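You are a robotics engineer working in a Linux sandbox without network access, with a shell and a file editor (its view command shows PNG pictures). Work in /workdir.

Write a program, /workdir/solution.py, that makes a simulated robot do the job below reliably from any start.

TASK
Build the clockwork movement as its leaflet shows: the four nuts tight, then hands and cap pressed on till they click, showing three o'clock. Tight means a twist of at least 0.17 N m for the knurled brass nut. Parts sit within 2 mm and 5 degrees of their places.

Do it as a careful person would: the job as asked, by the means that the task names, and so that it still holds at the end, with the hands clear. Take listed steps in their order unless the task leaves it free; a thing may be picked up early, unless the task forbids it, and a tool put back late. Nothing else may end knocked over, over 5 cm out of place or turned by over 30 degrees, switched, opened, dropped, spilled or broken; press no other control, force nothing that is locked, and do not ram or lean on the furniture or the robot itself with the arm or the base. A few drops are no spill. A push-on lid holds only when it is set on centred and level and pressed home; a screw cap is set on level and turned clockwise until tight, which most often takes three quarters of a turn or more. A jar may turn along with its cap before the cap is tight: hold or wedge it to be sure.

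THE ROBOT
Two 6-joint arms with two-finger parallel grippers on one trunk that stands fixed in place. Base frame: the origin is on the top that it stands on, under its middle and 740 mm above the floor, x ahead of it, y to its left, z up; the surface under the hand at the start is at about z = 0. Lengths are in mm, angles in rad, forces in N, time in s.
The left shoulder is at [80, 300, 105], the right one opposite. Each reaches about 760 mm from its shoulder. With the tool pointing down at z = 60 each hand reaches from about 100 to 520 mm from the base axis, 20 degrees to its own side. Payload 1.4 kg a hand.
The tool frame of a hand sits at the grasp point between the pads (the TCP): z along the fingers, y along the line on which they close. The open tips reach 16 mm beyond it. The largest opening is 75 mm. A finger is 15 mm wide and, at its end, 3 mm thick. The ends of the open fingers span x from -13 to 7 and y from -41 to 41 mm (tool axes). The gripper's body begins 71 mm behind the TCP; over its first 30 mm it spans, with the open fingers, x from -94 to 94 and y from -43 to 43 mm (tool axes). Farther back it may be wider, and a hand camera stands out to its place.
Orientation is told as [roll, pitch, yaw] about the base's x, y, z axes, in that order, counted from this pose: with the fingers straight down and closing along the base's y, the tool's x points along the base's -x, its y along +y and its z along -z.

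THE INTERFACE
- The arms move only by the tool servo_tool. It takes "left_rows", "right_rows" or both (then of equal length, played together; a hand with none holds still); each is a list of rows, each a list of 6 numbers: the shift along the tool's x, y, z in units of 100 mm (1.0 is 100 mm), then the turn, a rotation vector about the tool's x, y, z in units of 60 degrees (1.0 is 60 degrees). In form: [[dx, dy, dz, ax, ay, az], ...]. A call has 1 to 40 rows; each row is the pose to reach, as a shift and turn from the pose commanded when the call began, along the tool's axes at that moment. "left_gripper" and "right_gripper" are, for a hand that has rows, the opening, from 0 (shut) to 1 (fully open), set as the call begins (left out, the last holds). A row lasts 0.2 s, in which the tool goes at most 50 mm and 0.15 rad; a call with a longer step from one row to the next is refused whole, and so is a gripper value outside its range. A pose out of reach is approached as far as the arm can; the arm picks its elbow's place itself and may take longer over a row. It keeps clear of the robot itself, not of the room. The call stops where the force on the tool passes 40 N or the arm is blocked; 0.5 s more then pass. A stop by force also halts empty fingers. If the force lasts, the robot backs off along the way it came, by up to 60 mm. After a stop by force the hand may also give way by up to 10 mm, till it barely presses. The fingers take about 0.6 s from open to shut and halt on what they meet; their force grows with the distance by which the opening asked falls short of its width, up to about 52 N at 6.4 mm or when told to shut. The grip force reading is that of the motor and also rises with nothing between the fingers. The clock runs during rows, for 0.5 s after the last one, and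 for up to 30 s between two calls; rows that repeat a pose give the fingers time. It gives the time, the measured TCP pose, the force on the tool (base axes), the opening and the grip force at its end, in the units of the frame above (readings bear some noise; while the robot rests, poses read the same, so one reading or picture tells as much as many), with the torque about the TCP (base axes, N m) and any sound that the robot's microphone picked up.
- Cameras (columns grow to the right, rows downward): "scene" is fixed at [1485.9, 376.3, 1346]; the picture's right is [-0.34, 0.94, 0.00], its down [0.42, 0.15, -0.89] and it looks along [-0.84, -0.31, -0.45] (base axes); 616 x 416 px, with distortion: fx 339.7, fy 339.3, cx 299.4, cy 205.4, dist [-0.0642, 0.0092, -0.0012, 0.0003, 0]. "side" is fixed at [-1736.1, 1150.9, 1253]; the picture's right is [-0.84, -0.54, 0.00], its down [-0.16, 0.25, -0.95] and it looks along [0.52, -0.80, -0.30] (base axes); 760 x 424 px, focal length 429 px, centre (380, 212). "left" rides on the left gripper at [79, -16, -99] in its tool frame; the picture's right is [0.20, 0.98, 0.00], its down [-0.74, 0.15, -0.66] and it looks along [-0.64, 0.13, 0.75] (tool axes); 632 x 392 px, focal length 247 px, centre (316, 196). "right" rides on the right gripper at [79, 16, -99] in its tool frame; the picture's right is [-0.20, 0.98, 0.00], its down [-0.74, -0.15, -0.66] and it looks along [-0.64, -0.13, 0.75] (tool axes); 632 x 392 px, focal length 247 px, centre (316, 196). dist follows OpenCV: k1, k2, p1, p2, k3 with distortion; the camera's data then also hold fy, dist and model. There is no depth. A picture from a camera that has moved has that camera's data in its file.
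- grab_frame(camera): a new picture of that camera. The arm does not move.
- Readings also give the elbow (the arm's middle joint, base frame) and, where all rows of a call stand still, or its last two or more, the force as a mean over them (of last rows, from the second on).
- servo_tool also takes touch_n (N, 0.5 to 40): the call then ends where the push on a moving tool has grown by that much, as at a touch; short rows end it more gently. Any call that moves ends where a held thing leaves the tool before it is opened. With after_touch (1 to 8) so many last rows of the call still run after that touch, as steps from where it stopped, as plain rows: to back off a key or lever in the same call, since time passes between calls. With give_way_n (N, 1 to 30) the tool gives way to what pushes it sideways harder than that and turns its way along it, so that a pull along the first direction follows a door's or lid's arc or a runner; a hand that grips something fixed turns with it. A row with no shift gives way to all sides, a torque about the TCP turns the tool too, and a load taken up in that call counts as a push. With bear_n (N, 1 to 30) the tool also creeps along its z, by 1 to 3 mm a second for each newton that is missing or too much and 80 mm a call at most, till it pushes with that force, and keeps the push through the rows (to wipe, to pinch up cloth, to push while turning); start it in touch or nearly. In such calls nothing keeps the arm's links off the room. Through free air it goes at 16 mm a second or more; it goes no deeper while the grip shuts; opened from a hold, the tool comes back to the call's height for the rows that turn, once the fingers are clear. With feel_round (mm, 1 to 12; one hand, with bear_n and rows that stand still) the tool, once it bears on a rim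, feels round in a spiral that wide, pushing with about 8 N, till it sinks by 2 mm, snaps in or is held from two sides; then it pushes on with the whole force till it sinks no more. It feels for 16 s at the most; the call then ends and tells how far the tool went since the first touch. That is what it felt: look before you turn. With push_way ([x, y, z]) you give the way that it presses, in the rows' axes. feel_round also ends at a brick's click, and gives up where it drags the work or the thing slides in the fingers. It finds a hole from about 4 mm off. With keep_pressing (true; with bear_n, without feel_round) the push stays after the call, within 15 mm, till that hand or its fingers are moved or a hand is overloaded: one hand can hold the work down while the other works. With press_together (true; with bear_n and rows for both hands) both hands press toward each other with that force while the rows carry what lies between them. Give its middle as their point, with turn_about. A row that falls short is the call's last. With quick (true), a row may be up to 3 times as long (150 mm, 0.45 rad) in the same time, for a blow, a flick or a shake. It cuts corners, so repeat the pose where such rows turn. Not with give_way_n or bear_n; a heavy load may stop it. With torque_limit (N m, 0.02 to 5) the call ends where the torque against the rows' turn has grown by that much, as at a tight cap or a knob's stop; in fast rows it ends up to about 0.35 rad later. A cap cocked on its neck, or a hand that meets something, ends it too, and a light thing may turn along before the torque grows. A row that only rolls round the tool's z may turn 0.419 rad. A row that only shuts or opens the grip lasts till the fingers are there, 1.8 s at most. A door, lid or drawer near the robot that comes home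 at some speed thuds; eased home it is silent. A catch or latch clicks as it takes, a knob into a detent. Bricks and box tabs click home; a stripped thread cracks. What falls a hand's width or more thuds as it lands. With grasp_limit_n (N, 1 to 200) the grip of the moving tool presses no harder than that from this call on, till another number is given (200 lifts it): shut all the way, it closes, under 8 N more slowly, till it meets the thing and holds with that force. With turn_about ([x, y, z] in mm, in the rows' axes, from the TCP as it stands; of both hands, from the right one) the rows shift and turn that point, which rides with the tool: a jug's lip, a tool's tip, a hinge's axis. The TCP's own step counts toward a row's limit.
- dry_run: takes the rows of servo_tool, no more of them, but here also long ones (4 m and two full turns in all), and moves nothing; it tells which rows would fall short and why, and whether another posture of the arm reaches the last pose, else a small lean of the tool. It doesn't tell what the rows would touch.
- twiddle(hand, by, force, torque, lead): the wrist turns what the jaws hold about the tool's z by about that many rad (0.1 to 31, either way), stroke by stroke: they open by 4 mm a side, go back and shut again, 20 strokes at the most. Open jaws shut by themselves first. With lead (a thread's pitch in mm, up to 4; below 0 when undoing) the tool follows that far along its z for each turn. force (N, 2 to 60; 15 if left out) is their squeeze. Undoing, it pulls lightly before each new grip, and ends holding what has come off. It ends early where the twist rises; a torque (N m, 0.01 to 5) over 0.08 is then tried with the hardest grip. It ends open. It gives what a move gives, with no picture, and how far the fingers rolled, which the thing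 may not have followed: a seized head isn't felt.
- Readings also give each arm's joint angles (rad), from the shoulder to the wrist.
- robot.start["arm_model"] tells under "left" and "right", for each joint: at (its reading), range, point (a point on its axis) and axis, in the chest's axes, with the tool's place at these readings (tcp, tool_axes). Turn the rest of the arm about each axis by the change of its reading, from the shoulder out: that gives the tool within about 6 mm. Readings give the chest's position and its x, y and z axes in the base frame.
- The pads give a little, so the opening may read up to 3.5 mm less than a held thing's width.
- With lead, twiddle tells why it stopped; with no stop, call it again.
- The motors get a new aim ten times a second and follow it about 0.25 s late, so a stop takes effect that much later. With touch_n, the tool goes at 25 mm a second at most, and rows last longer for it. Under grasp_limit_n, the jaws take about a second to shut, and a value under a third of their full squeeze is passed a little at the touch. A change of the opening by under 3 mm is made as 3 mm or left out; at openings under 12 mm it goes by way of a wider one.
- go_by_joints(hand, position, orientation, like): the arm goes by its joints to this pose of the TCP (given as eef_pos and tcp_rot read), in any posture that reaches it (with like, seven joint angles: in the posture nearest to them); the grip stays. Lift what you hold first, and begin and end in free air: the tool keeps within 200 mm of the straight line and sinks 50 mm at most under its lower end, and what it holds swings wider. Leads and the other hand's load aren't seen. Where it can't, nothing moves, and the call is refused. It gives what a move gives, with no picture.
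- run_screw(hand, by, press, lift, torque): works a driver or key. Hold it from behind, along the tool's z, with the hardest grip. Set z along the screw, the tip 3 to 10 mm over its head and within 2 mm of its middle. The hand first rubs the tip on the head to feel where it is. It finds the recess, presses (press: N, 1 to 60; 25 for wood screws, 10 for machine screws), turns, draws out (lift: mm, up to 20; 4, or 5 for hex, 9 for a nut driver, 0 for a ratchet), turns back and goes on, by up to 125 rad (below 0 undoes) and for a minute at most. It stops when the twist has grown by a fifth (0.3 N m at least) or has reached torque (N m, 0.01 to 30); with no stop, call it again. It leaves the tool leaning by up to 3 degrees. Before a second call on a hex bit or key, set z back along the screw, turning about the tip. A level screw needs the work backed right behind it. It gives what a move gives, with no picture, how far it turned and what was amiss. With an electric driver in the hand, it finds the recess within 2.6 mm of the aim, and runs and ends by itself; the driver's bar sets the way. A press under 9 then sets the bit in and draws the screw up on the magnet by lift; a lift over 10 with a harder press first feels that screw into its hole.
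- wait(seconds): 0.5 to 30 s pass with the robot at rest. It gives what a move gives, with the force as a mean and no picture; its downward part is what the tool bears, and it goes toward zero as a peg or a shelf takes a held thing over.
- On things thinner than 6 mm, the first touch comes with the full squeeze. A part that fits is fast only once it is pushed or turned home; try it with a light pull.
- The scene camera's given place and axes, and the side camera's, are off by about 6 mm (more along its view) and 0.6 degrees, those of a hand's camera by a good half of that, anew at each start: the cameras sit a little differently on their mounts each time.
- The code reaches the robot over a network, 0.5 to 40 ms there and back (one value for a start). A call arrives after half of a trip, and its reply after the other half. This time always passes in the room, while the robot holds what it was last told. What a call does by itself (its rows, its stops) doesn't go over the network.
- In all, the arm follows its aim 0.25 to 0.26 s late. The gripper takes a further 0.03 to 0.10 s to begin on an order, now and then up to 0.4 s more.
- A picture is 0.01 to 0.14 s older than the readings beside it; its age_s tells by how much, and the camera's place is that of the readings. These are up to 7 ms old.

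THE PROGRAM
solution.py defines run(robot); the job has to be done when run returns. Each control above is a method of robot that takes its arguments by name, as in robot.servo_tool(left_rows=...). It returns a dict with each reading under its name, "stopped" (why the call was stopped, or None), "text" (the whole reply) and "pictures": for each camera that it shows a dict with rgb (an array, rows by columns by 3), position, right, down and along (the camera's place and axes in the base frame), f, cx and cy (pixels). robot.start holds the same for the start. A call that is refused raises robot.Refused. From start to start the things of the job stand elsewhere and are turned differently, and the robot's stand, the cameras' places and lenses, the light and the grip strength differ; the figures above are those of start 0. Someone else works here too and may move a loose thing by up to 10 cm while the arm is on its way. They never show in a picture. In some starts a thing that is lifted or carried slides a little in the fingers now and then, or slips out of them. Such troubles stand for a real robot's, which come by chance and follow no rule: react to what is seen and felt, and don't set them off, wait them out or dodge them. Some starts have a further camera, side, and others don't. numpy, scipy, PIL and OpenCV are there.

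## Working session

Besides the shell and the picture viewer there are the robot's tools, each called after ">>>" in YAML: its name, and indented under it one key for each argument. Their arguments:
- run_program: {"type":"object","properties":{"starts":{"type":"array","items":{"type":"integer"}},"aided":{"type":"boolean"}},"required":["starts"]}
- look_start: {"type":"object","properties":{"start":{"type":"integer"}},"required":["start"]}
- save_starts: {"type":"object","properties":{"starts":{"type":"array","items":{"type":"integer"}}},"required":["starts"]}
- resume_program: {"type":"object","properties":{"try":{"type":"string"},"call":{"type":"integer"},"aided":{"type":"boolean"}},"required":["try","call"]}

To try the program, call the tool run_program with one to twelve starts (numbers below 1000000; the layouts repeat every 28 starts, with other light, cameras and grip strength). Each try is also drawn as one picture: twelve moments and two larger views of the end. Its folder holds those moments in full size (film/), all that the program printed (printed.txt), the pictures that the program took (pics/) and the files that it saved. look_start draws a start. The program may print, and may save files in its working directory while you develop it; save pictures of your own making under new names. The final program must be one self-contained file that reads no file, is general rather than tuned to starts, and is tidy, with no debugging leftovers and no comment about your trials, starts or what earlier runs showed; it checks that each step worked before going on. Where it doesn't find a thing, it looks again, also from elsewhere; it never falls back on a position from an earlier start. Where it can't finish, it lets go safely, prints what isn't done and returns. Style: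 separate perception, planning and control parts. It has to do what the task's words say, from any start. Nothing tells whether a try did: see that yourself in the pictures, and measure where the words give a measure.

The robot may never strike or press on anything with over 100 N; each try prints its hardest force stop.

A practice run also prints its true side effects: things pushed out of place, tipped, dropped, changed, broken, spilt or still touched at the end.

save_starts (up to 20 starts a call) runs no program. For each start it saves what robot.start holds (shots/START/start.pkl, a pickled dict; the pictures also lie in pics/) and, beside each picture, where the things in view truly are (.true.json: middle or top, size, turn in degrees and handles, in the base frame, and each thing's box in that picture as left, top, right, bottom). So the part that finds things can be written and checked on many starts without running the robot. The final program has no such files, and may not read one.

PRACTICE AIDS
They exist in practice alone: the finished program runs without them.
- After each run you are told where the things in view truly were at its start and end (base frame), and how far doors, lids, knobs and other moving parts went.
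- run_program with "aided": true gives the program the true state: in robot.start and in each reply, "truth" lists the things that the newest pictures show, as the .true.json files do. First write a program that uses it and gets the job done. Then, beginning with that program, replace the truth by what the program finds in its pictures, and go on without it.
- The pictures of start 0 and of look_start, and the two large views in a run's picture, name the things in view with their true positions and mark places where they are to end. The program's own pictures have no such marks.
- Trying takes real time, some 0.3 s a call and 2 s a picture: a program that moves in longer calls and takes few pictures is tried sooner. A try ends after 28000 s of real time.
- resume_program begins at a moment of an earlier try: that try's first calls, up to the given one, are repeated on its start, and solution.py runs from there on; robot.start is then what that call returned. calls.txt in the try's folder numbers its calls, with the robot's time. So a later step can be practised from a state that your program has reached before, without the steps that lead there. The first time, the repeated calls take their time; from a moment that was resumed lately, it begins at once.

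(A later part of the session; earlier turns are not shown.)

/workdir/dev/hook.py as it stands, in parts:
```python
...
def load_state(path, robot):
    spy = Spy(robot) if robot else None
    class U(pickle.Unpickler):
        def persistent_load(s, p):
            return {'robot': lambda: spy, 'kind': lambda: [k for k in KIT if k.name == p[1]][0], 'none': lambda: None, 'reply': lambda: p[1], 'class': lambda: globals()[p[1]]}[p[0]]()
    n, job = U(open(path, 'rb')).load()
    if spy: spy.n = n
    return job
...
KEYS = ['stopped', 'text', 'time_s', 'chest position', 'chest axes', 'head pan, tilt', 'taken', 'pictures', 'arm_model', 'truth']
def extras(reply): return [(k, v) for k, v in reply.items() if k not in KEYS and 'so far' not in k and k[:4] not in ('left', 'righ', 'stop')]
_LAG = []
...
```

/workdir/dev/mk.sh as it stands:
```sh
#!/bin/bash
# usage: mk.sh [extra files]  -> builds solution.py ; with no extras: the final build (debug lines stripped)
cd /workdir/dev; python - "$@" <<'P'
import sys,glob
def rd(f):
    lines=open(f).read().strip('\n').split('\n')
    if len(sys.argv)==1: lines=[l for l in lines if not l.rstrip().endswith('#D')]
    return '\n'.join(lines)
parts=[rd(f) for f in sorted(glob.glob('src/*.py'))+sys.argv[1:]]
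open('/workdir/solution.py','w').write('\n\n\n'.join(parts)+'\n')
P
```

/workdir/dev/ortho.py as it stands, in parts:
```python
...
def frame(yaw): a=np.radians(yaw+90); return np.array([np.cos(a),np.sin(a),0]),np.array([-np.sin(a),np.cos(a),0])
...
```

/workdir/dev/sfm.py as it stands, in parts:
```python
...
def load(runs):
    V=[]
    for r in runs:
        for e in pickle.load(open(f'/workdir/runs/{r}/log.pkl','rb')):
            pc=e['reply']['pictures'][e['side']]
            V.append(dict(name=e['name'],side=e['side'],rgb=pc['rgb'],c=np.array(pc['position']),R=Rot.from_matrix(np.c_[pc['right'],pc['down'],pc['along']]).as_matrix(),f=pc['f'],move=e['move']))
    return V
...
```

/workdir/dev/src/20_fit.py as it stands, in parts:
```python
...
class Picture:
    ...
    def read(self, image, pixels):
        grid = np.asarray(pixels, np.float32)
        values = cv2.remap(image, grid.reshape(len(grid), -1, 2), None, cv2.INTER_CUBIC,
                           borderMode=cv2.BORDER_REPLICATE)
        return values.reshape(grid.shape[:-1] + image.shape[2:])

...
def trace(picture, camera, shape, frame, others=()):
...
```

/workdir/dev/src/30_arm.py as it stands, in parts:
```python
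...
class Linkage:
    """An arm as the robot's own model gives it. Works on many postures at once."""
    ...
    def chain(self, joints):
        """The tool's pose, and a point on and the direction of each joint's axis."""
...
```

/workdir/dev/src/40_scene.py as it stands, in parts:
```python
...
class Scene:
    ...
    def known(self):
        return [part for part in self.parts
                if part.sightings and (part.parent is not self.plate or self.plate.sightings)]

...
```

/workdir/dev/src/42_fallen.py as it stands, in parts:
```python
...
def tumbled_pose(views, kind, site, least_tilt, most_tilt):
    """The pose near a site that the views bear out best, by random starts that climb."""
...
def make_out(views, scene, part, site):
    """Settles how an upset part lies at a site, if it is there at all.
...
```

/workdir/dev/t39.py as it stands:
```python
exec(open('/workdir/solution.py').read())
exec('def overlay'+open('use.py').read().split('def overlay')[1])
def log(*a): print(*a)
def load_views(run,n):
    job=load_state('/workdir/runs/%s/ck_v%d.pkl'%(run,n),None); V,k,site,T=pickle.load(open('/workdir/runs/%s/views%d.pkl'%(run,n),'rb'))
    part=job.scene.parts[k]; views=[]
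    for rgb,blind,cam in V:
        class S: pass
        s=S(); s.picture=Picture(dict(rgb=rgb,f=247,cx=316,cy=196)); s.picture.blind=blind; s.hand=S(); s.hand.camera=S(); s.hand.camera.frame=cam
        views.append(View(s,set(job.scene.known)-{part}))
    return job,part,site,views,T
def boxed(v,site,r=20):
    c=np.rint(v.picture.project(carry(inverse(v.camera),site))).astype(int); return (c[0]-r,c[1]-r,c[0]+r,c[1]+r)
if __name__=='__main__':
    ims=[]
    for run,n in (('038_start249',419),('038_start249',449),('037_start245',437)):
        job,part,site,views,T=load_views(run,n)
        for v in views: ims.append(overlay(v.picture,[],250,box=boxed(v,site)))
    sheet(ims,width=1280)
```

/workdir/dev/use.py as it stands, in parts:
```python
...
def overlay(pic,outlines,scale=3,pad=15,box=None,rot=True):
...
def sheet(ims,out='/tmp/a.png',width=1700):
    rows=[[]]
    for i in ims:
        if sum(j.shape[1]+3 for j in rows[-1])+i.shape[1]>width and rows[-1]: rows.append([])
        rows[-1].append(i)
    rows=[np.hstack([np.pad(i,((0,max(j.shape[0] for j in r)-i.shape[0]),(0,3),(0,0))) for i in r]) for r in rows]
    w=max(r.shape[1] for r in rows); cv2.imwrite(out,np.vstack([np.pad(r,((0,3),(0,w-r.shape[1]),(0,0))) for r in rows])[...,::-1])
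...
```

```bash
cd /workdir/runs; for d in 039*; do echo == $d; grep -E "GRIP.*tilt|FOUND|MISHAP|Error|Impasse|FINISHED|  ! call" $d/log.txt | grep -v "on purpose" | cut -c1-130; done
```

```text
== 039_start243
FOUND cap 1 est [206. -42.   6.] tilt 95 true ([210.0, -43.0, 7.0], 87) 75
GRIP cap right ASIDE room 7.0 lean 36/34 score 8.8 tilt 95 -> 26 tip [0. 0. 1.] 78
FOUND cap 2 est [280. -50.   6.] tilt 33 true ([284.0, -51.0, 7.0], 150) 131
GRIP cap left ASIDE room 7.0 lean 15/18 score 11.6 tilt 33 -> 0 tip [2. 0. 2.] 131
FOUND cap 4 est [230. -51.   6.] tilt 0 true ([234.0, -52.0, 6.0], 180) 186
FOUND hour hand 4 est [184. -58.   5.] tilt 176 true ([196.0, -60.0, 5.0], 180) 236
GRIP hour hand right ASIDE room 5.2 lean 41/40 score 5.9 tilt 176 -> 102 tip [ 3. -2.  4.] 242
FOUND hour hand 4 est [ 258. -181.    5.] tilt 173 true ([257.0, -189.0, 5.0], 180) 299
GRIP hour hand right ASIDE room 2.9 lean 34/40 score 4.5 tilt 173 -> 102 tip [-3. -2.  4.] 309
      ! call 323 None [('the right forearm leant on something, up to 6 N', '')]
      ! call 325 None [('the right forearm leant on something, up to 13 N', '')]
      ! call 326 None [('the right forearm leant on something, up to 18 N', '')]
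      ! call 327 None [('the right forearm leant on something, up to 20 N', '')]
      ! call 328 None [('the right forearm leant on something, up to 19 N', '')]
      ! call 329 None [('the right forearm leant on something, up to 24 N', '')]
      ! call 330 None [('the right forearm leant on something, up to 26 N', '')]
MISHAP 330 something holds the tool back
      ! call 331 None [('the right forearm leant on something, up to 23 N', '')]
      ! call 333 None [('the right forearm leant on something, up to 22 N', '')]
      ! call 335 None [('the right forearm leant on something, up to 7 N', '')]
      ! call 337 None [('the right forearm leant on something, up to 12 N', '')]
      ! call 338 None [('the right forearm leant on something, up to 17 N', '')]
      ! call 339 None [('the right forearm leant on something, up to 19 N', '')]
      ! call 340 None [('the right forearm leant on something, up to 22 N', '')]
      ! call 341 None [('the right forearm leant on something, up to 24 N', '')]
      ! call 342 None [('the right forearm leant on something, up to 26 N', '')]
MISHAP 342 something holds the tool back
      ! call 343 None [('the right forearm leant on something, up to 25 N', '')]
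      ! call 345 None [('the right forearm leant on something, up to 24 N', '')]
      ! call 349 None [('the right forearm leant on something, up to 9 N', '')]
      ! call 350 None [('the right forearm leant on something, up to 16 N', '')]
      ! call 351 None [('the right forearm leant on something, up to 20 N', '')]
      ! call 352 None [('the right forearm leant on something, up to 20 N', '')]
      ! call 353 None [('the right forearm leant on something, up to 24 N', '')]
      ! call 354 None [('the right forearm leant on something, up to 27 N', '')]
MISHAP 354 something holds the tool back
      ! call 355 None [('the right forearm leant on something, up to 24 N', '')]
      ! call 356 stopped in row 13 (right hand): the arm was blocked (forearm on something outside); the commanded pose is now the
      ! call 357 None [('the right forearm leant on something, up to 5 N', ''), ('hardest press of base, trunk or arm so far', '47
      ! call 359 None [('the right forearm leant on something, up to 4 N', ''), ('hardest press of base, trunk or arm so far', '47
      ! call 361 None [('hardest press of base, trunk or arm so far', '47 N')]
      ! call 364 None [('hardest press of base, trunk or arm so far', '47 N')]
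      ! call 367 None [('hardest press of base, trunk or arm so far', '47 N')]
      ! call 370 None [('hardest press of base, trunk or arm so far', '47 N')]
      ! call 373 None [('hardest press of base, trunk or arm so far', '47 N')]
      ! call 376 None [('hardest press of base, trunk or arm so far', '47 N')]
      ! call 377 None [('hardest press of base, trunk or arm so far', '47 N')]
      ! call 380 None [('hardest press of base, trunk or arm so far', '47 N')]
      ! call 383 None [('hardest press of base, trunk or arm so far', '47 N')]
      ! call 386 None [('hardest press of base, trunk or arm so far', '47 N')]
      ! call 389 None [('hardest press of base, trunk or arm so far', '47 N')]
FOUND hour hand 4 est [ 327. -223.    4.] tilt 178 true ([331.0, -232.0, 5.0], 180) 390
GRIP hour hand right ASIDE room 5.2 lean 35/46 score 5.6 tilt 178 -> 102 tip [3. 1. 4.] 390
      ! call 392 None [('hardest press of base, trunk or arm so far', '47 N')]
      ! call 395 None [('hardest press of base, trunk or arm so far', '47 N')]
      ! call 396 None [('hardest press of base, trunk or arm so far', '47 N')]
      ! call 397 None [('hardest press of base, trunk or arm so far', '47 N')]
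      ! call 398 None [('hardest press of base, trunk or arm so far', '47 N')]
      ! call 399 None [('hardest press of base, trunk or arm so far', '47 N')]
      ! call 400 None [('hardest press of base, trunk or arm so far', '47 N')]
      ! call 403 None [('hardest press of base, trunk or arm so far', '47 N')]
      ! call 405 None [('hardest press of base, trunk or arm so far', '47 N')]
      ! call 407 None [('hardest press of base, trunk or arm so far', '47 N')]
      ! call 408 None [('hardest press of base, trunk or arm so far', '47 N')]
      ! call 409 None [('hardest press of base, trunk or arm so far', '47 N')]
      ! call 410 None [('hardest press of base, trunk or arm so far', '47 N')]
      ! call 411 None [('hardest press of base, trunk or arm so far', '47 N')]
      ! call 414 None [('hardest press of base, trunk or arm so far', '47 N')]
      ! call 417 None [('hardest press of base, trunk or arm so far', '47 N')]
      ! call 420 None [('hardest press of base, trunk or arm so far', '47 N')]
      ! call 423 None [('hardest press of base, trunk or arm so far', '47 N')]
      ! call 426 None [('hardest press of base, trunk or arm so far', '47 N')]
      ! call 429 None [('hardest press of base, trunk or arm so far', '47 N')]
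      ! call 432 None [('hardest press of base, trunk or arm so far', '47 N')]
      ! call 435 None [('hardest press of base, trunk or arm so far', '47 N')]
      ! call 438 None [('hardest press of base, trunk or arm so far', '47 N')]
      ! call 441 None [('hardest press of base, trunk or arm so far', '47 N')]
      ! call 444 None [('hardest press of base, trunk or arm so far', '47 N')]
FOUND hour hand 3 est [372. -96.   6.] tilt 94 true ([382.0, -91.0, 7.0], 90) 445
GRIP hour hand left ASIDE room 3.3 lean 35/35 score 3.2 tilt 94 -> 26 tip [0. 0. 0.] 445
      ! call 447 None [('hardest press of base, trunk or arm so far', '47 N')]
      ! call 449 None [('hardest press of base, trunk or arm so far', '47 N')]
      ! call 452 None [('hardest press of base, trunk or arm so far', '47 N')]
      ! call 453 None [('hardest press of base, trunk or arm so far', '47 N')]
      ! call 454 None [('hardest press of base, trunk or arm so far', '47 N')]
      ! call 455 None [('hardest press of base, trunk or arm so far', '47 N')]
      ! call 458 None [('hardest press of base, trunk or arm so far', '47 N')]
      ! call 460 None [('hardest press of base, trunk or arm so far', '47 N')]
      ! call 462 None [('hardest press of base, trunk or arm so far', '47 N')]
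      ! call 463 None [('hardest press of base, trunk or arm so far', '47 N')]
      ! call 464 None [('hardest press of base, trunk or arm so far', '47 N')]
      ! call 465 None [('hardest press of base, trunk or arm so far', '47 N')]
      ! call 466 None [('hardest press of base, trunk or arm so far', '47 N')]
      ! call 469 None [('hardest press of base, trunk or arm so far', '47 N')]
      ! call 471 None [('hardest press of base, trunk or arm so far', '47 N')]
      ! call 474 None [('hardest press of base, trunk or arm so far', '47 N')]
      ! call 477 None [('hardest press of base, trunk or arm so far', '47 N')]
      ! call 480 None [('hardest press of base, trunk or arm so far', '47 N')]
      ! call 483 None [('hardest press of base, trunk or arm so far', '47 N')]
      ! call 486 None [('hardest press of base, trunk or arm so far', '47 N')]
      ! call 489 None [('hardest press of base, trunk or arm so far', '47 N')]
      ! call 492 None [('hardest press of base, trunk or arm so far', '47 N')]
      ! call 495 None [('hardest press of base, trunk or arm so far', '47 N')]
      ! call 498 None [('hardest press of base, trunk or arm so far', '47 N')]
FOUND hour hand 4 est [ 292. -158.    3.] tilt 0 true ([288.0, -157.0, 5.0], 0) 499
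      ! call 501 None [('hardest press of base, trunk or arm so far', '47 N')]
      ! call 503 None [('hardest press of base, trunk or arm so far', '47 N')]
      ! call 506 None [('hardest press of base, trunk or arm so far', '47 N')]
      ! call 507 None [('hardest press of base, trunk or arm so far', '47 N')]
      ! call 508 None [('hardest press of base, trunk or arm so far', '47 N')]
      ! call 509 None [('hardest press of base, trunk or arm so far', '47 N')]
      ! call 510 None [('hardest press of base, trunk or arm so far', '47 N')]
      ! call 511 None [('hardest press of base, trunk or arm so far', '47 N')]
      ! call 512 None [('hardest press of base, trunk or arm so far', '47 N')]
      ! call 515 None [('hardest press of base, trunk or arm so far', '47 N')]
      ! call 517 None [('hardest press of base, trunk or arm so far', '47 N')]
      ! call 518 None [('hardest press of base, trunk or arm so far', '47 N')]
      ! call 519 None [('hardest press of base, trunk or arm so far', '47 N')]
      ! call 521 None [('hardest press of base, trunk or arm so far', '47 N')]
      ! call 523 None [('hardest press of base, trunk or arm so far', '47 N')]
      ! call 526 None [('hardest press of base, trunk or arm so far', '47 N')]
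      ! call 529 None [('hardest press of base, trunk or arm so far', '47 N')]
      ! call 532 None [('hardest press of base, trunk or arm so far', '47 N')]
      ! call 535 None [('hardest press of base, trunk or arm so far', '47 N')]
      ! call 538 None [('hardest press of base, trunk or arm so far', '47 N')]
      ! call 541 None [('hardest press of base, trunk or arm so far', '47 N')]
      ! call 544 None [('hardest press of base, trunk or arm so far', '47 N')]
      ! call 547 None [('hardest press of base, trunk or arm so far', '47 N')]
      ! call 550 None [('hardest press of base, trunk or arm so far', '47 N')]
FOUND cap 4 est [183. -40.   6.] tilt 0 true ([188.0, -40.0, 6.0], 180) 551
      ! call 553 None [('hardest press of base, trunk or arm so far', '47 N')]
      ! call 558 None [('hardest press of base, trunk or arm so far', '47 N')]
      ! call 561 None [('hardest press of base, trunk or arm so far', '47 N')]
      ! call 562 None [('hardest press of base, trunk or arm so far', '47 N')]
      ! call 563 None [('hardest press of base, trunk or arm so far', '47 N')]
      ! call 564 None [('hardest press of base, trunk or arm so far', '47 N')]
      ! call 565 None [('hardest press of base, trunk or arm so far', '47 N')]
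      ! call 566 None [('hardest press of base, trunk or arm so far', '47 N')]
      ! call 569 None [('hardest press of base, trunk or arm so far', '47 N')]
      ! call 571 None [('hardest press of base, trunk or arm so far', '47 N')]
      ! call 572 None [('hardest press of base, trunk or arm so far', '47 N')]
      ! call 573 None [('hardest press of base, trunk or arm so far', '47 N')]
      ! call 575 None [('hardest press of base, trunk or arm so far', '47 N')]
      ! call 577 None [('hardest press of base, trunk or arm so far', '47 N')]
      ! call 579 None [('hardest press of base, trunk or arm so far', '47 N')]
      ! call 582 None [('hardest press of base, trunk or arm so far', '47 N')]
      ! call 585 None [('hardest press of base, trunk or arm so far', '47 N')]
      ! call 588 None [('hardest press of base, trunk or arm so far', '47 N')]
      ! call 591 None [('hardest press of base, trunk or arm so far', '47 N')]
      ! call 594 None [('hardest press of base, trunk or arm so far', '47 N')]
      ! call 597 None [('hardest press of base, trunk or arm so far', '47 N')]
      ! call 600 None [('hardest press of base, trunk or arm so far', '47 N')]
      ! call 603 None [('hardest press of base, trunk or arm so far', '47 N')]
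      ! call 606 None [('hardest press of base, trunk or arm so far', '47 N')]
FOUND minute hand 4 est [263. -49.   4.] tilt 172 true ([277.0, -48.0, 2.0], 173) 607
Impasse no grip
      ! call 609 None [('hardest press of base, trunk or arm so far', '47 N')]
      ! call 611 None [('hardest press of base, trunk or arm so far', '47 N')]
      ! call 614 None [('hardest press of base, trunk or arm so far', '47 N')]
      ! call 615 None [('hardest press of base, trunk or arm so far', '47 N')]
      ! call 616 None [('hardest press of base, trunk or arm so far', '47 N')]
      ! call 617 None [('hardest press of base, trunk or arm so far', '47 N')]
      ! call 618 None [('hardest press of base, trunk or arm so far', '47 N')]
      ! call 621 None [('hardest press of base, trunk or arm so far', '47 N')]
      ! call 623 None [('hardest press of base, trunk or arm so far', '47 N')]
      ! call 624 None [('hardest press of base, trunk or arm so far', '47 N')]
      ! call 625 None [('hardest press of base, trunk or arm so far', '47 N')]
      ! call 627 None [('hardest press of base, trunk or arm so far', '47 N')]
      ! call 629 None [('hardest press of base, trunk or arm so far', '47 N')]
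      ! call 631 None [('hardest press of base, trunk or arm so far', '47 N')]
      ! call 634 None [('hardest press of base, trunk or arm so far', '47 N')]
      ! call 637 None [('hardest press of base, trunk or arm so far', '47 N')]
      ! call 640 None [('hardest press of base, trunk or arm so far', '47 N')]
      ! call 643 None [('hardest press of base, trunk or arm so far', '47 N')]
      ! call 646 None [('hardest press of base, trunk or arm so far', '47 N')]
      ! call 649 None [('hardest press of base, trunk or arm so far', '47 N')]
      ! call 652 None [('hardest press of base, trunk or arm so far', '47 N')]
      ! call 655 None [('hardest press of base, trunk or arm so far', '47 N')]
      ! call 658 None [('hardest press of base, trunk or arm so far', '47 N')]
FOUND cap 1 est [210. -38.   6.] tilt 85 true ([216.0, -40.0, 7.0], 88) 659
GRIP cap right ASIDE room 6.9 lean 39/32 score 5.5 tilt 85 -> 14 tip [-1.  0.  1.] 659
      ! call 661 None [('hardest press of base, trunk or arm so far', '47 N')]
      ! call 664 None [('hardest press of base, trunk or arm so far', '47 N')]
      ! call 665 None [('hardest press of base, trunk or arm so far', '47 N')]
      ! call 666 None [('hardest press of base, trunk or arm so far', '47 N')]
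      ! call 667 None [('hardest press of base, trunk or arm so far', '47 N')]
      ! call 670 None [('hardest press of base, trunk or arm so far', '47 N')]
      ! call 672 None [('hardest press of base, trunk or arm so far', '47 N')]
      ! call 674 None [('hardest press of base, trunk or arm so far', '47 N')]
      ! call 675 None [('hardest press of base, trunk or arm so far', '47 N')]
      ! call 676 None [('hardest press of base, trunk or arm so far', '47 N')]
      ! call 677 None [('hardest press of base, trunk or arm so far', '47 N')]
      ! call 678 None [('hardest press of base, trunk or arm so far', '47 N')]
      ! call 679 None [('hardest press of base, trunk or arm so far', '47 N')]
      ! call 680 None [('hardest press of base, trunk or arm so far', '47 N')]
      ! call 683 None [('hardest press of base, trunk or arm so far', '47 N')]
      ! call 686 None [('hardest press of base, trunk or arm so far', '47 N')]
      ! call 689 None [('hardest press of base, trunk or arm so far', '47 N')]
      ! call 692 None [('hardest press of base, trunk or arm so far', '47 N')]
      ! call 695 None [('hardest press of base, trunk or arm so far', '47 N')]
      ! call 698 None [('hardest press of base, trunk or arm so far', '47 N')]
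      ! call 701 None [('hardest press of base, trunk or arm so far', '47 N')]
      ! call 704 None [('hardest press of base, trunk or arm so far', '47 N')]
      ! call 707 None [('hardest press of base, trunk or arm so far', '47 N')]
      ! call 710 None [('hardest press of base, trunk or arm so far', '47 N')]
      ! call 713 None [('hardest press of base, trunk or arm so far', '47 N')]
FOUND cap 3 est [204. -55.   9.] tilt 156 true ([209.0, -56.0, 7.0], 150) 714
GRIP cap right ASIDE room 7.0 lean 33/34 score 5.5 tilt 156 -> 90 tip [-0.  0.  9.] 720
      ! call 722 None [('hardest press of base, trunk or arm so far', '47 N')]
      ! call 725 None [('hardest press of base, trunk or arm so far', '47 N')]
      ! call 726 None [('hardest press of base, trunk or arm so far', '47 N')]
      ! call 727 None [('hardest press of base, trunk or arm so far', '47 N')]
      ! call 728 None [('hardest press of base, trunk or arm so far', '47 N')]
      ! call 729 None [('hardest press of base, trunk or arm so far', '47 N')]
      ! call 730 None [('hardest press of base, trunk or arm so far', '47 N')]
      ! call 733 None [('hardest press of base, trunk or arm so far', '47 N')]
      ! call 735 None [('hardest press of base, trunk or arm so far', '47 N')]
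      ! call 737 None [('hardest press of base, trunk or arm so far', '47 N')]
      ! call 738 None [('hardest press of base, trunk or arm so far', '47 N')]
      ! call 739 None [('hardest press of base, trunk or arm so far', '47 N')]
      ! call 740 None [('hardest press of base, trunk or arm so far', '47 N')]
      ! call 741 None [('hardest press of base, trunk or arm so far', '47 N')]
      ! call 742 None [('hardest press of base, trunk or arm so far', '47 N')]
      ! call 745 None [('hardest press of base, trunk or arm so far', '47 N')]
      ! call 748 None [('hardest press of base, trunk or arm so far', '47 N')]
      ! call 751 None [('hardest press of base, trunk or arm so far', '47 N')]
      ! call 754 None [('hardest press of base, trunk or arm so far', '47 N')]
      ! call 757 None [('hardest press of base, trunk or arm so far', '47 N')]
      ! call 760 None [('hardest press of base, trunk or arm so far', '47 N')]
      ! call 763 None [('hardest press of base, trunk or arm so far', '47 N')]
      ! call 766 None [('hardest press of base, trunk or arm so far', '47 N')]
      ! call 769 None [('hardest press of base, trunk or arm so far', '47 N')]
      ! call 772 None [('hardest press of base, trunk or arm so far', '47 N')]
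FOUND cap 1 est [232. -87.   7.] tilt 87 true ([238.0, -89.0, 7.0], 90) 773
GRIP cap right ASIDE room 6.3 lean 32/41 score 6.9 tilt 87 -> 14 tip [ 1. -3.  6.] 773
      ! call 775 None [('hardest press of base, trunk or arm so far', '47 N')]
      ! call 778 None [('hardest press of base, trunk or arm so far', '47 N')]
      ! call 779 None [('hardest press of base, trunk or arm so far', '47 N')]
      ! call 780 None [('hardest press of base, trunk or arm so far', '47 N')]
      ! call 781 None [('hardest press of base, trunk or arm so far', '47 N')]
      ! call 782 None [('hardest press of base, trunk or arm so far', '47 N')]
MISHAP 782 the fingers did not close on it
      ! call 783 None [('hardest press of base, trunk or arm so far', '47 N')]
      ! call 785 None [('hardest press of base, trunk or arm so far', '47 N')]
FOUND cap 4 est [232. -87.   9.] tilt 94 true ([238.0, -89.0, 7.0], 90) 785
GRIP cap right ASIDE room 7.0 lean 34/35 score 6.4 tilt 94 -> 26 tip [ 1. -3.  7.] 785
      ! call 787 None [('hardest press of base, trunk or arm so far', '47 N')]
      ! call 790 None [('hardest press of base, trunk or arm so far', '47 N')]
      ! call 791 None [('hardest press of base, trunk or arm so far', '47 N')]
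      ! call 792 None [('hardest press of base, trunk or arm so far', '47 N')]
      ! call 793 None [('hardest press of base, trunk or arm so far', '47 N')]
      ! call 794 None [('hardest press of base, trunk or arm so far', '47 N')]
      ! call 797 None [('hardest press of base, trunk or arm so far', '47 N')]
      ! call 799 None [('hardest press of base, trunk or arm so far', '47 N')]
      ! call 801 None [('hardest press of base, trunk or arm so far', '47 N')]
      ! call 802 None [('hardest press of base, trunk or arm so far', '47 N')]
      ! call 803 None [('hardest press of base, trunk or arm so far', '47 N')]
      ! call 804 None [('hardest press of base, trunk or arm so far', '47 N')]
      ! call 805 None [('hardest press of base, trunk or arm so far', '47 N')]
      ! call 806 None [('hardest press of base, trunk or arm so far', '47 N')]
      ! call 809 None [('hardest press of base, trunk or arm so far', '47 N')]
      ! call 812 None [('hardest press of base, trunk or arm so far', '47 N')]
      ! call 815 None [('hardest press of base, trunk or arm so far', '47 N')]
      ! call 818 None [('hardest press of base, trunk or arm so far', '47 N')]
      ! call 821 None [('hardest press of base, trunk or arm so far', '47 N')]
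      ! call 824 None [('hardest press of base, trunk or arm so far', '47 N')]
      ! call 827 None [('hardest press of base, trunk or arm so far', '47 N')]
      ! call 830 None [('hardest press of base, trunk or arm so far', '47 N')]
      ! call 833 None [('hardest press of base, trunk or arm so far', '47 N')]
      ! call 836 None [('hardest press of base, trunk or arm so far', '47 N')]
      ! call 839 None [('hardest press of base, trunk or arm so far', '47 N')]
FOUND cap 3 est [285. -83.   3.] tilt 0 true ([290.0, -84.0, 6.0], 0) 840
      ! call 842 None [('hardest press of base, trunk or arm so far', '47 N')]
FINISHED
== 039_start247
FOUND cap 1 est [196.  32.   7.] tilt 92 true ([195.0, 25.0, 7.0], 87) 77
GRIP cap right ASIDE room 5.5 lean 42/36 score 6.5 tilt 92 -> 14 tip [-0. -0.  1.] 77
FOUND cap 4 est [201. -30.   4.] tilt 0 true ([199.0, -34.0, 6.0], 0) 131
FOUND hour hand 4 est [231. -73.   3.] tilt 0 true ([221.0, -80.0, 5.0], 0) 188
FOUND cap 1 est [229.  84.   7.] tilt 87 true ([229.0, 77.0, 7.0], 87) 242
GRIP cap right ASIDE room 6.9 lean 42/32 score 8.0 tilt 87 -> 14 tip [-0. -1.  1.] 242
FOUND cap 3 est [228. -27.   4.] tilt 0 true ([226.0, -31.0, 6.0], 0) 301
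MISHAP 307 it is not where it was
FOUND minute hand 4 est [325. -35.   5.] tilt 94 true ([333.0, -39.0, 5.0], 90) 365
GRIP minute hand left ASIDE room 3.2 lean 12/17 score 8.5 tilt 94 -> 94 tip [0. 2. 1.] 365
FOUND minute hand 4 est [ 300. -138.    3.] tilt 1 true ([305.0, -145.0, 4.0], 1) 427
FOUND cap 1 est [278. -13.   6.] tilt 90 true ([277.0, -19.0, 7.0], 87) 479
GRIP cap left ASIDE room 6.9 lean 14/3 score 12.4 tilt 90 -> 90 tip [0. 2. 2.] 479
FOUND cap 1 est [230. -29.   7.] tilt 92 true ([227.0, -34.0, 7.0], 87) 537
GRIP cap right ASIDE room 4.0 lean 37/41 score 5.2 tilt 92 -> 14 tip [ 1. -3.  6.] 537
FOUND cap 4 est [192. -16.   6.] tilt 0 true ([191.0, -20.0, 6.0], 180) 589
FINISHED
== 039_start249
      ! call 40 stopped in row 3 (left hand): the force on the tool passed its limit at 40 N (the readings are from after the stop
MISHAP 40 stopped in row 3 (left hand): the force on the tool passed its limit at 40 N (the readings are from after the stop); the
FOUND cap 5 est [180. -79.  99.] tilt 83 true ([230.0, -78.0, 21.0], 0) 41
GRIP cap right ASIDE room 6.6 lean 20/43 score 7.4 tilt 83 -> 26 tip [0. 3. 7.] 56
MISHAP 61 it is not where it was
FOUND cap 5 est [223. 378. 240.] tilt 24 true ([232.0, 375.0, 243.0], 24) 64
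GRIP cap left ASIDE room -46.7 lean 38/14 score -44.5 tilt 24 -> 0 tip [ 0. -1.  0.] 64
      ! call 70 None [('heard', 'thud')]
MISHAP 71 it is not where it was
FOUND cap 1 est [258. 365.  17.] tilt 84 true ([269.0, 364.0, 17.0], 87) 105
GRIP cap left ASIDE room -7.0 lean 49/41 score -8.1 tilt 84 -> 14 tip [-0. -3.  6.] 123
MISHAP 133 something holds the tool back
FOUND cap 2 est [259. 365.  17.] tilt 84 true ([270.0, 364.0, 17.0], 87) 136
GRIP cap left ASIDE room -16.1 lean 43/41 score -16.6 tilt 84 -> 0 tip [-3. -3.  5.] 151
MISHAP 162 the fingers did not close on it
FOUND cap 4 est [259. 365.  17.] tilt 87 true ([270.0, 364.0, 17.0], 87) 165
GRIP cap left ASIDE room -15.7 lean 40/36 score -17.9 tilt 87 -> 14 tip [0. 0. 1.] 180
MISHAP 191 the fingers did not close on it
FOUND cap 6 est [267. 365.  18.] tilt 85 true ([279.0, 364.0, 17.0], 87) 194
GRIP cap left ASIDE room -14.5 lean 34/41 score -18.7 tilt 85 -> 14 tip [0. 0. 1.] 214
MISHAP 219 it is not where it was
FOUND cap 0 est [267. 365.  18.] tilt 85 true ([316.0, 378.0, 17.0], 89) 664
FOUND hour hand 4 est [184. -94.   8.] tilt 94 true ([177.0, -94.0, 7.0], 90) 716
GRIP hour hand left ASIDE room -4.0 lean 36/35 score -3.1 tilt 94 -> 26 tip [ 0. -0.  0.] 716
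FOUND hour hand 4 est [ 286. -149.    3.] tilt 0 true ([290.0, -157.0, 5.0], 0) 781
GRIP cap right ASIDE room -14.2 lean 34/37 score -13.5 tilt 84 -> 14 tip [3. 1. 6.] 882
MISHAP 886 it is not where it was
GRIP cap right ASIDE room -10.8 lean 39/37 score -9.0 tilt 71 -> 0 tip [ 3. -3.  5.] 1039
MISHAP 1043 it is not where it was
GRIP cap right ASIDE room -11.9 lean 20/25 score -8.8 tilt 123 -> 90 tip [-1. -1.  9.] 1090
MISHAP 1094 it is not where it was
FOUND minute hand 4 est [303. -53.   4.] tilt 172 true ([313.0, -49.0, 2.0], 173) 1150
GRIP minute hand right ASIDE room 6.4 lean 39/43 score 6.8 tilt 172 -> 90 tip [3. 2. 3.] 1150
MISHAP 1154 it is not where it was
FOUND minute hand 4 est [303. -53.   4.] tilt 171 true ([313.0, -49.0, 2.0], 173) 1187
GRIP minute hand left ASIDE room 6.4 lean 38/51 score 5.4 tilt 171 -> 90 tip [3. 2. 3.] 1187
FOUND minute hand 4 est [181. -76.   7.] tilt 164 true ([193.0, -71.0, 5.0], 90) 1248
GRIP minute hand right ASIDE room 6.4 lean 42/45 score 7.2 tilt 164 -> 90 tip [ 3. -1.  3.] 1260
MISHAP 1264 it is not where it was
FOUND minute hand 4 est [181. -76.   6.] tilt 167 true ([193.0, -71.0, 5.0], 90) 1297
GRIP minute hand left ASIDE room 6.4 lean 35/43 score 5.5 tilt 167 -> 90 tip [3. 2. 3.] 1330
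MISHAP 1336 it is not where it was
FOUND minute hand 4 est [181. -77.   5.] tilt 99 true ([193.0, -71.0, 5.0], 90) 1371
GRIP minute hand right ASIDE room -6.1 lean 40/35 score -6.1 tilt 99 -> 26 tip [ 0. -0.  0.] 1380
FOUND minute hand 4 est [ 242. -207.    4.] tilt 0 true ([235.0, -217.0, 5.0], 90) 1437
GRIP cap left ASIDE room -11.4 lean 29/6 score -8.8 tilt 125 -> 90 tip [-1. -2.  2.] 1513
MISHAP 1519 something is in the fingers' way
GRIP cap left ASIDE room -12.2 lean 25/33 score -11.3 tilt 138 -> 90 tip [-0. -0.  9.] 1562
MISHAP 1566 it is not where it was
GRIP cap right ASIDE room -14.0 lean 31/41 score -14.2 tilt 86 -> 14 tip [0. 0. 1.] 1668
MISHAP 1675 something is in the fingers' way
FINISHED
```

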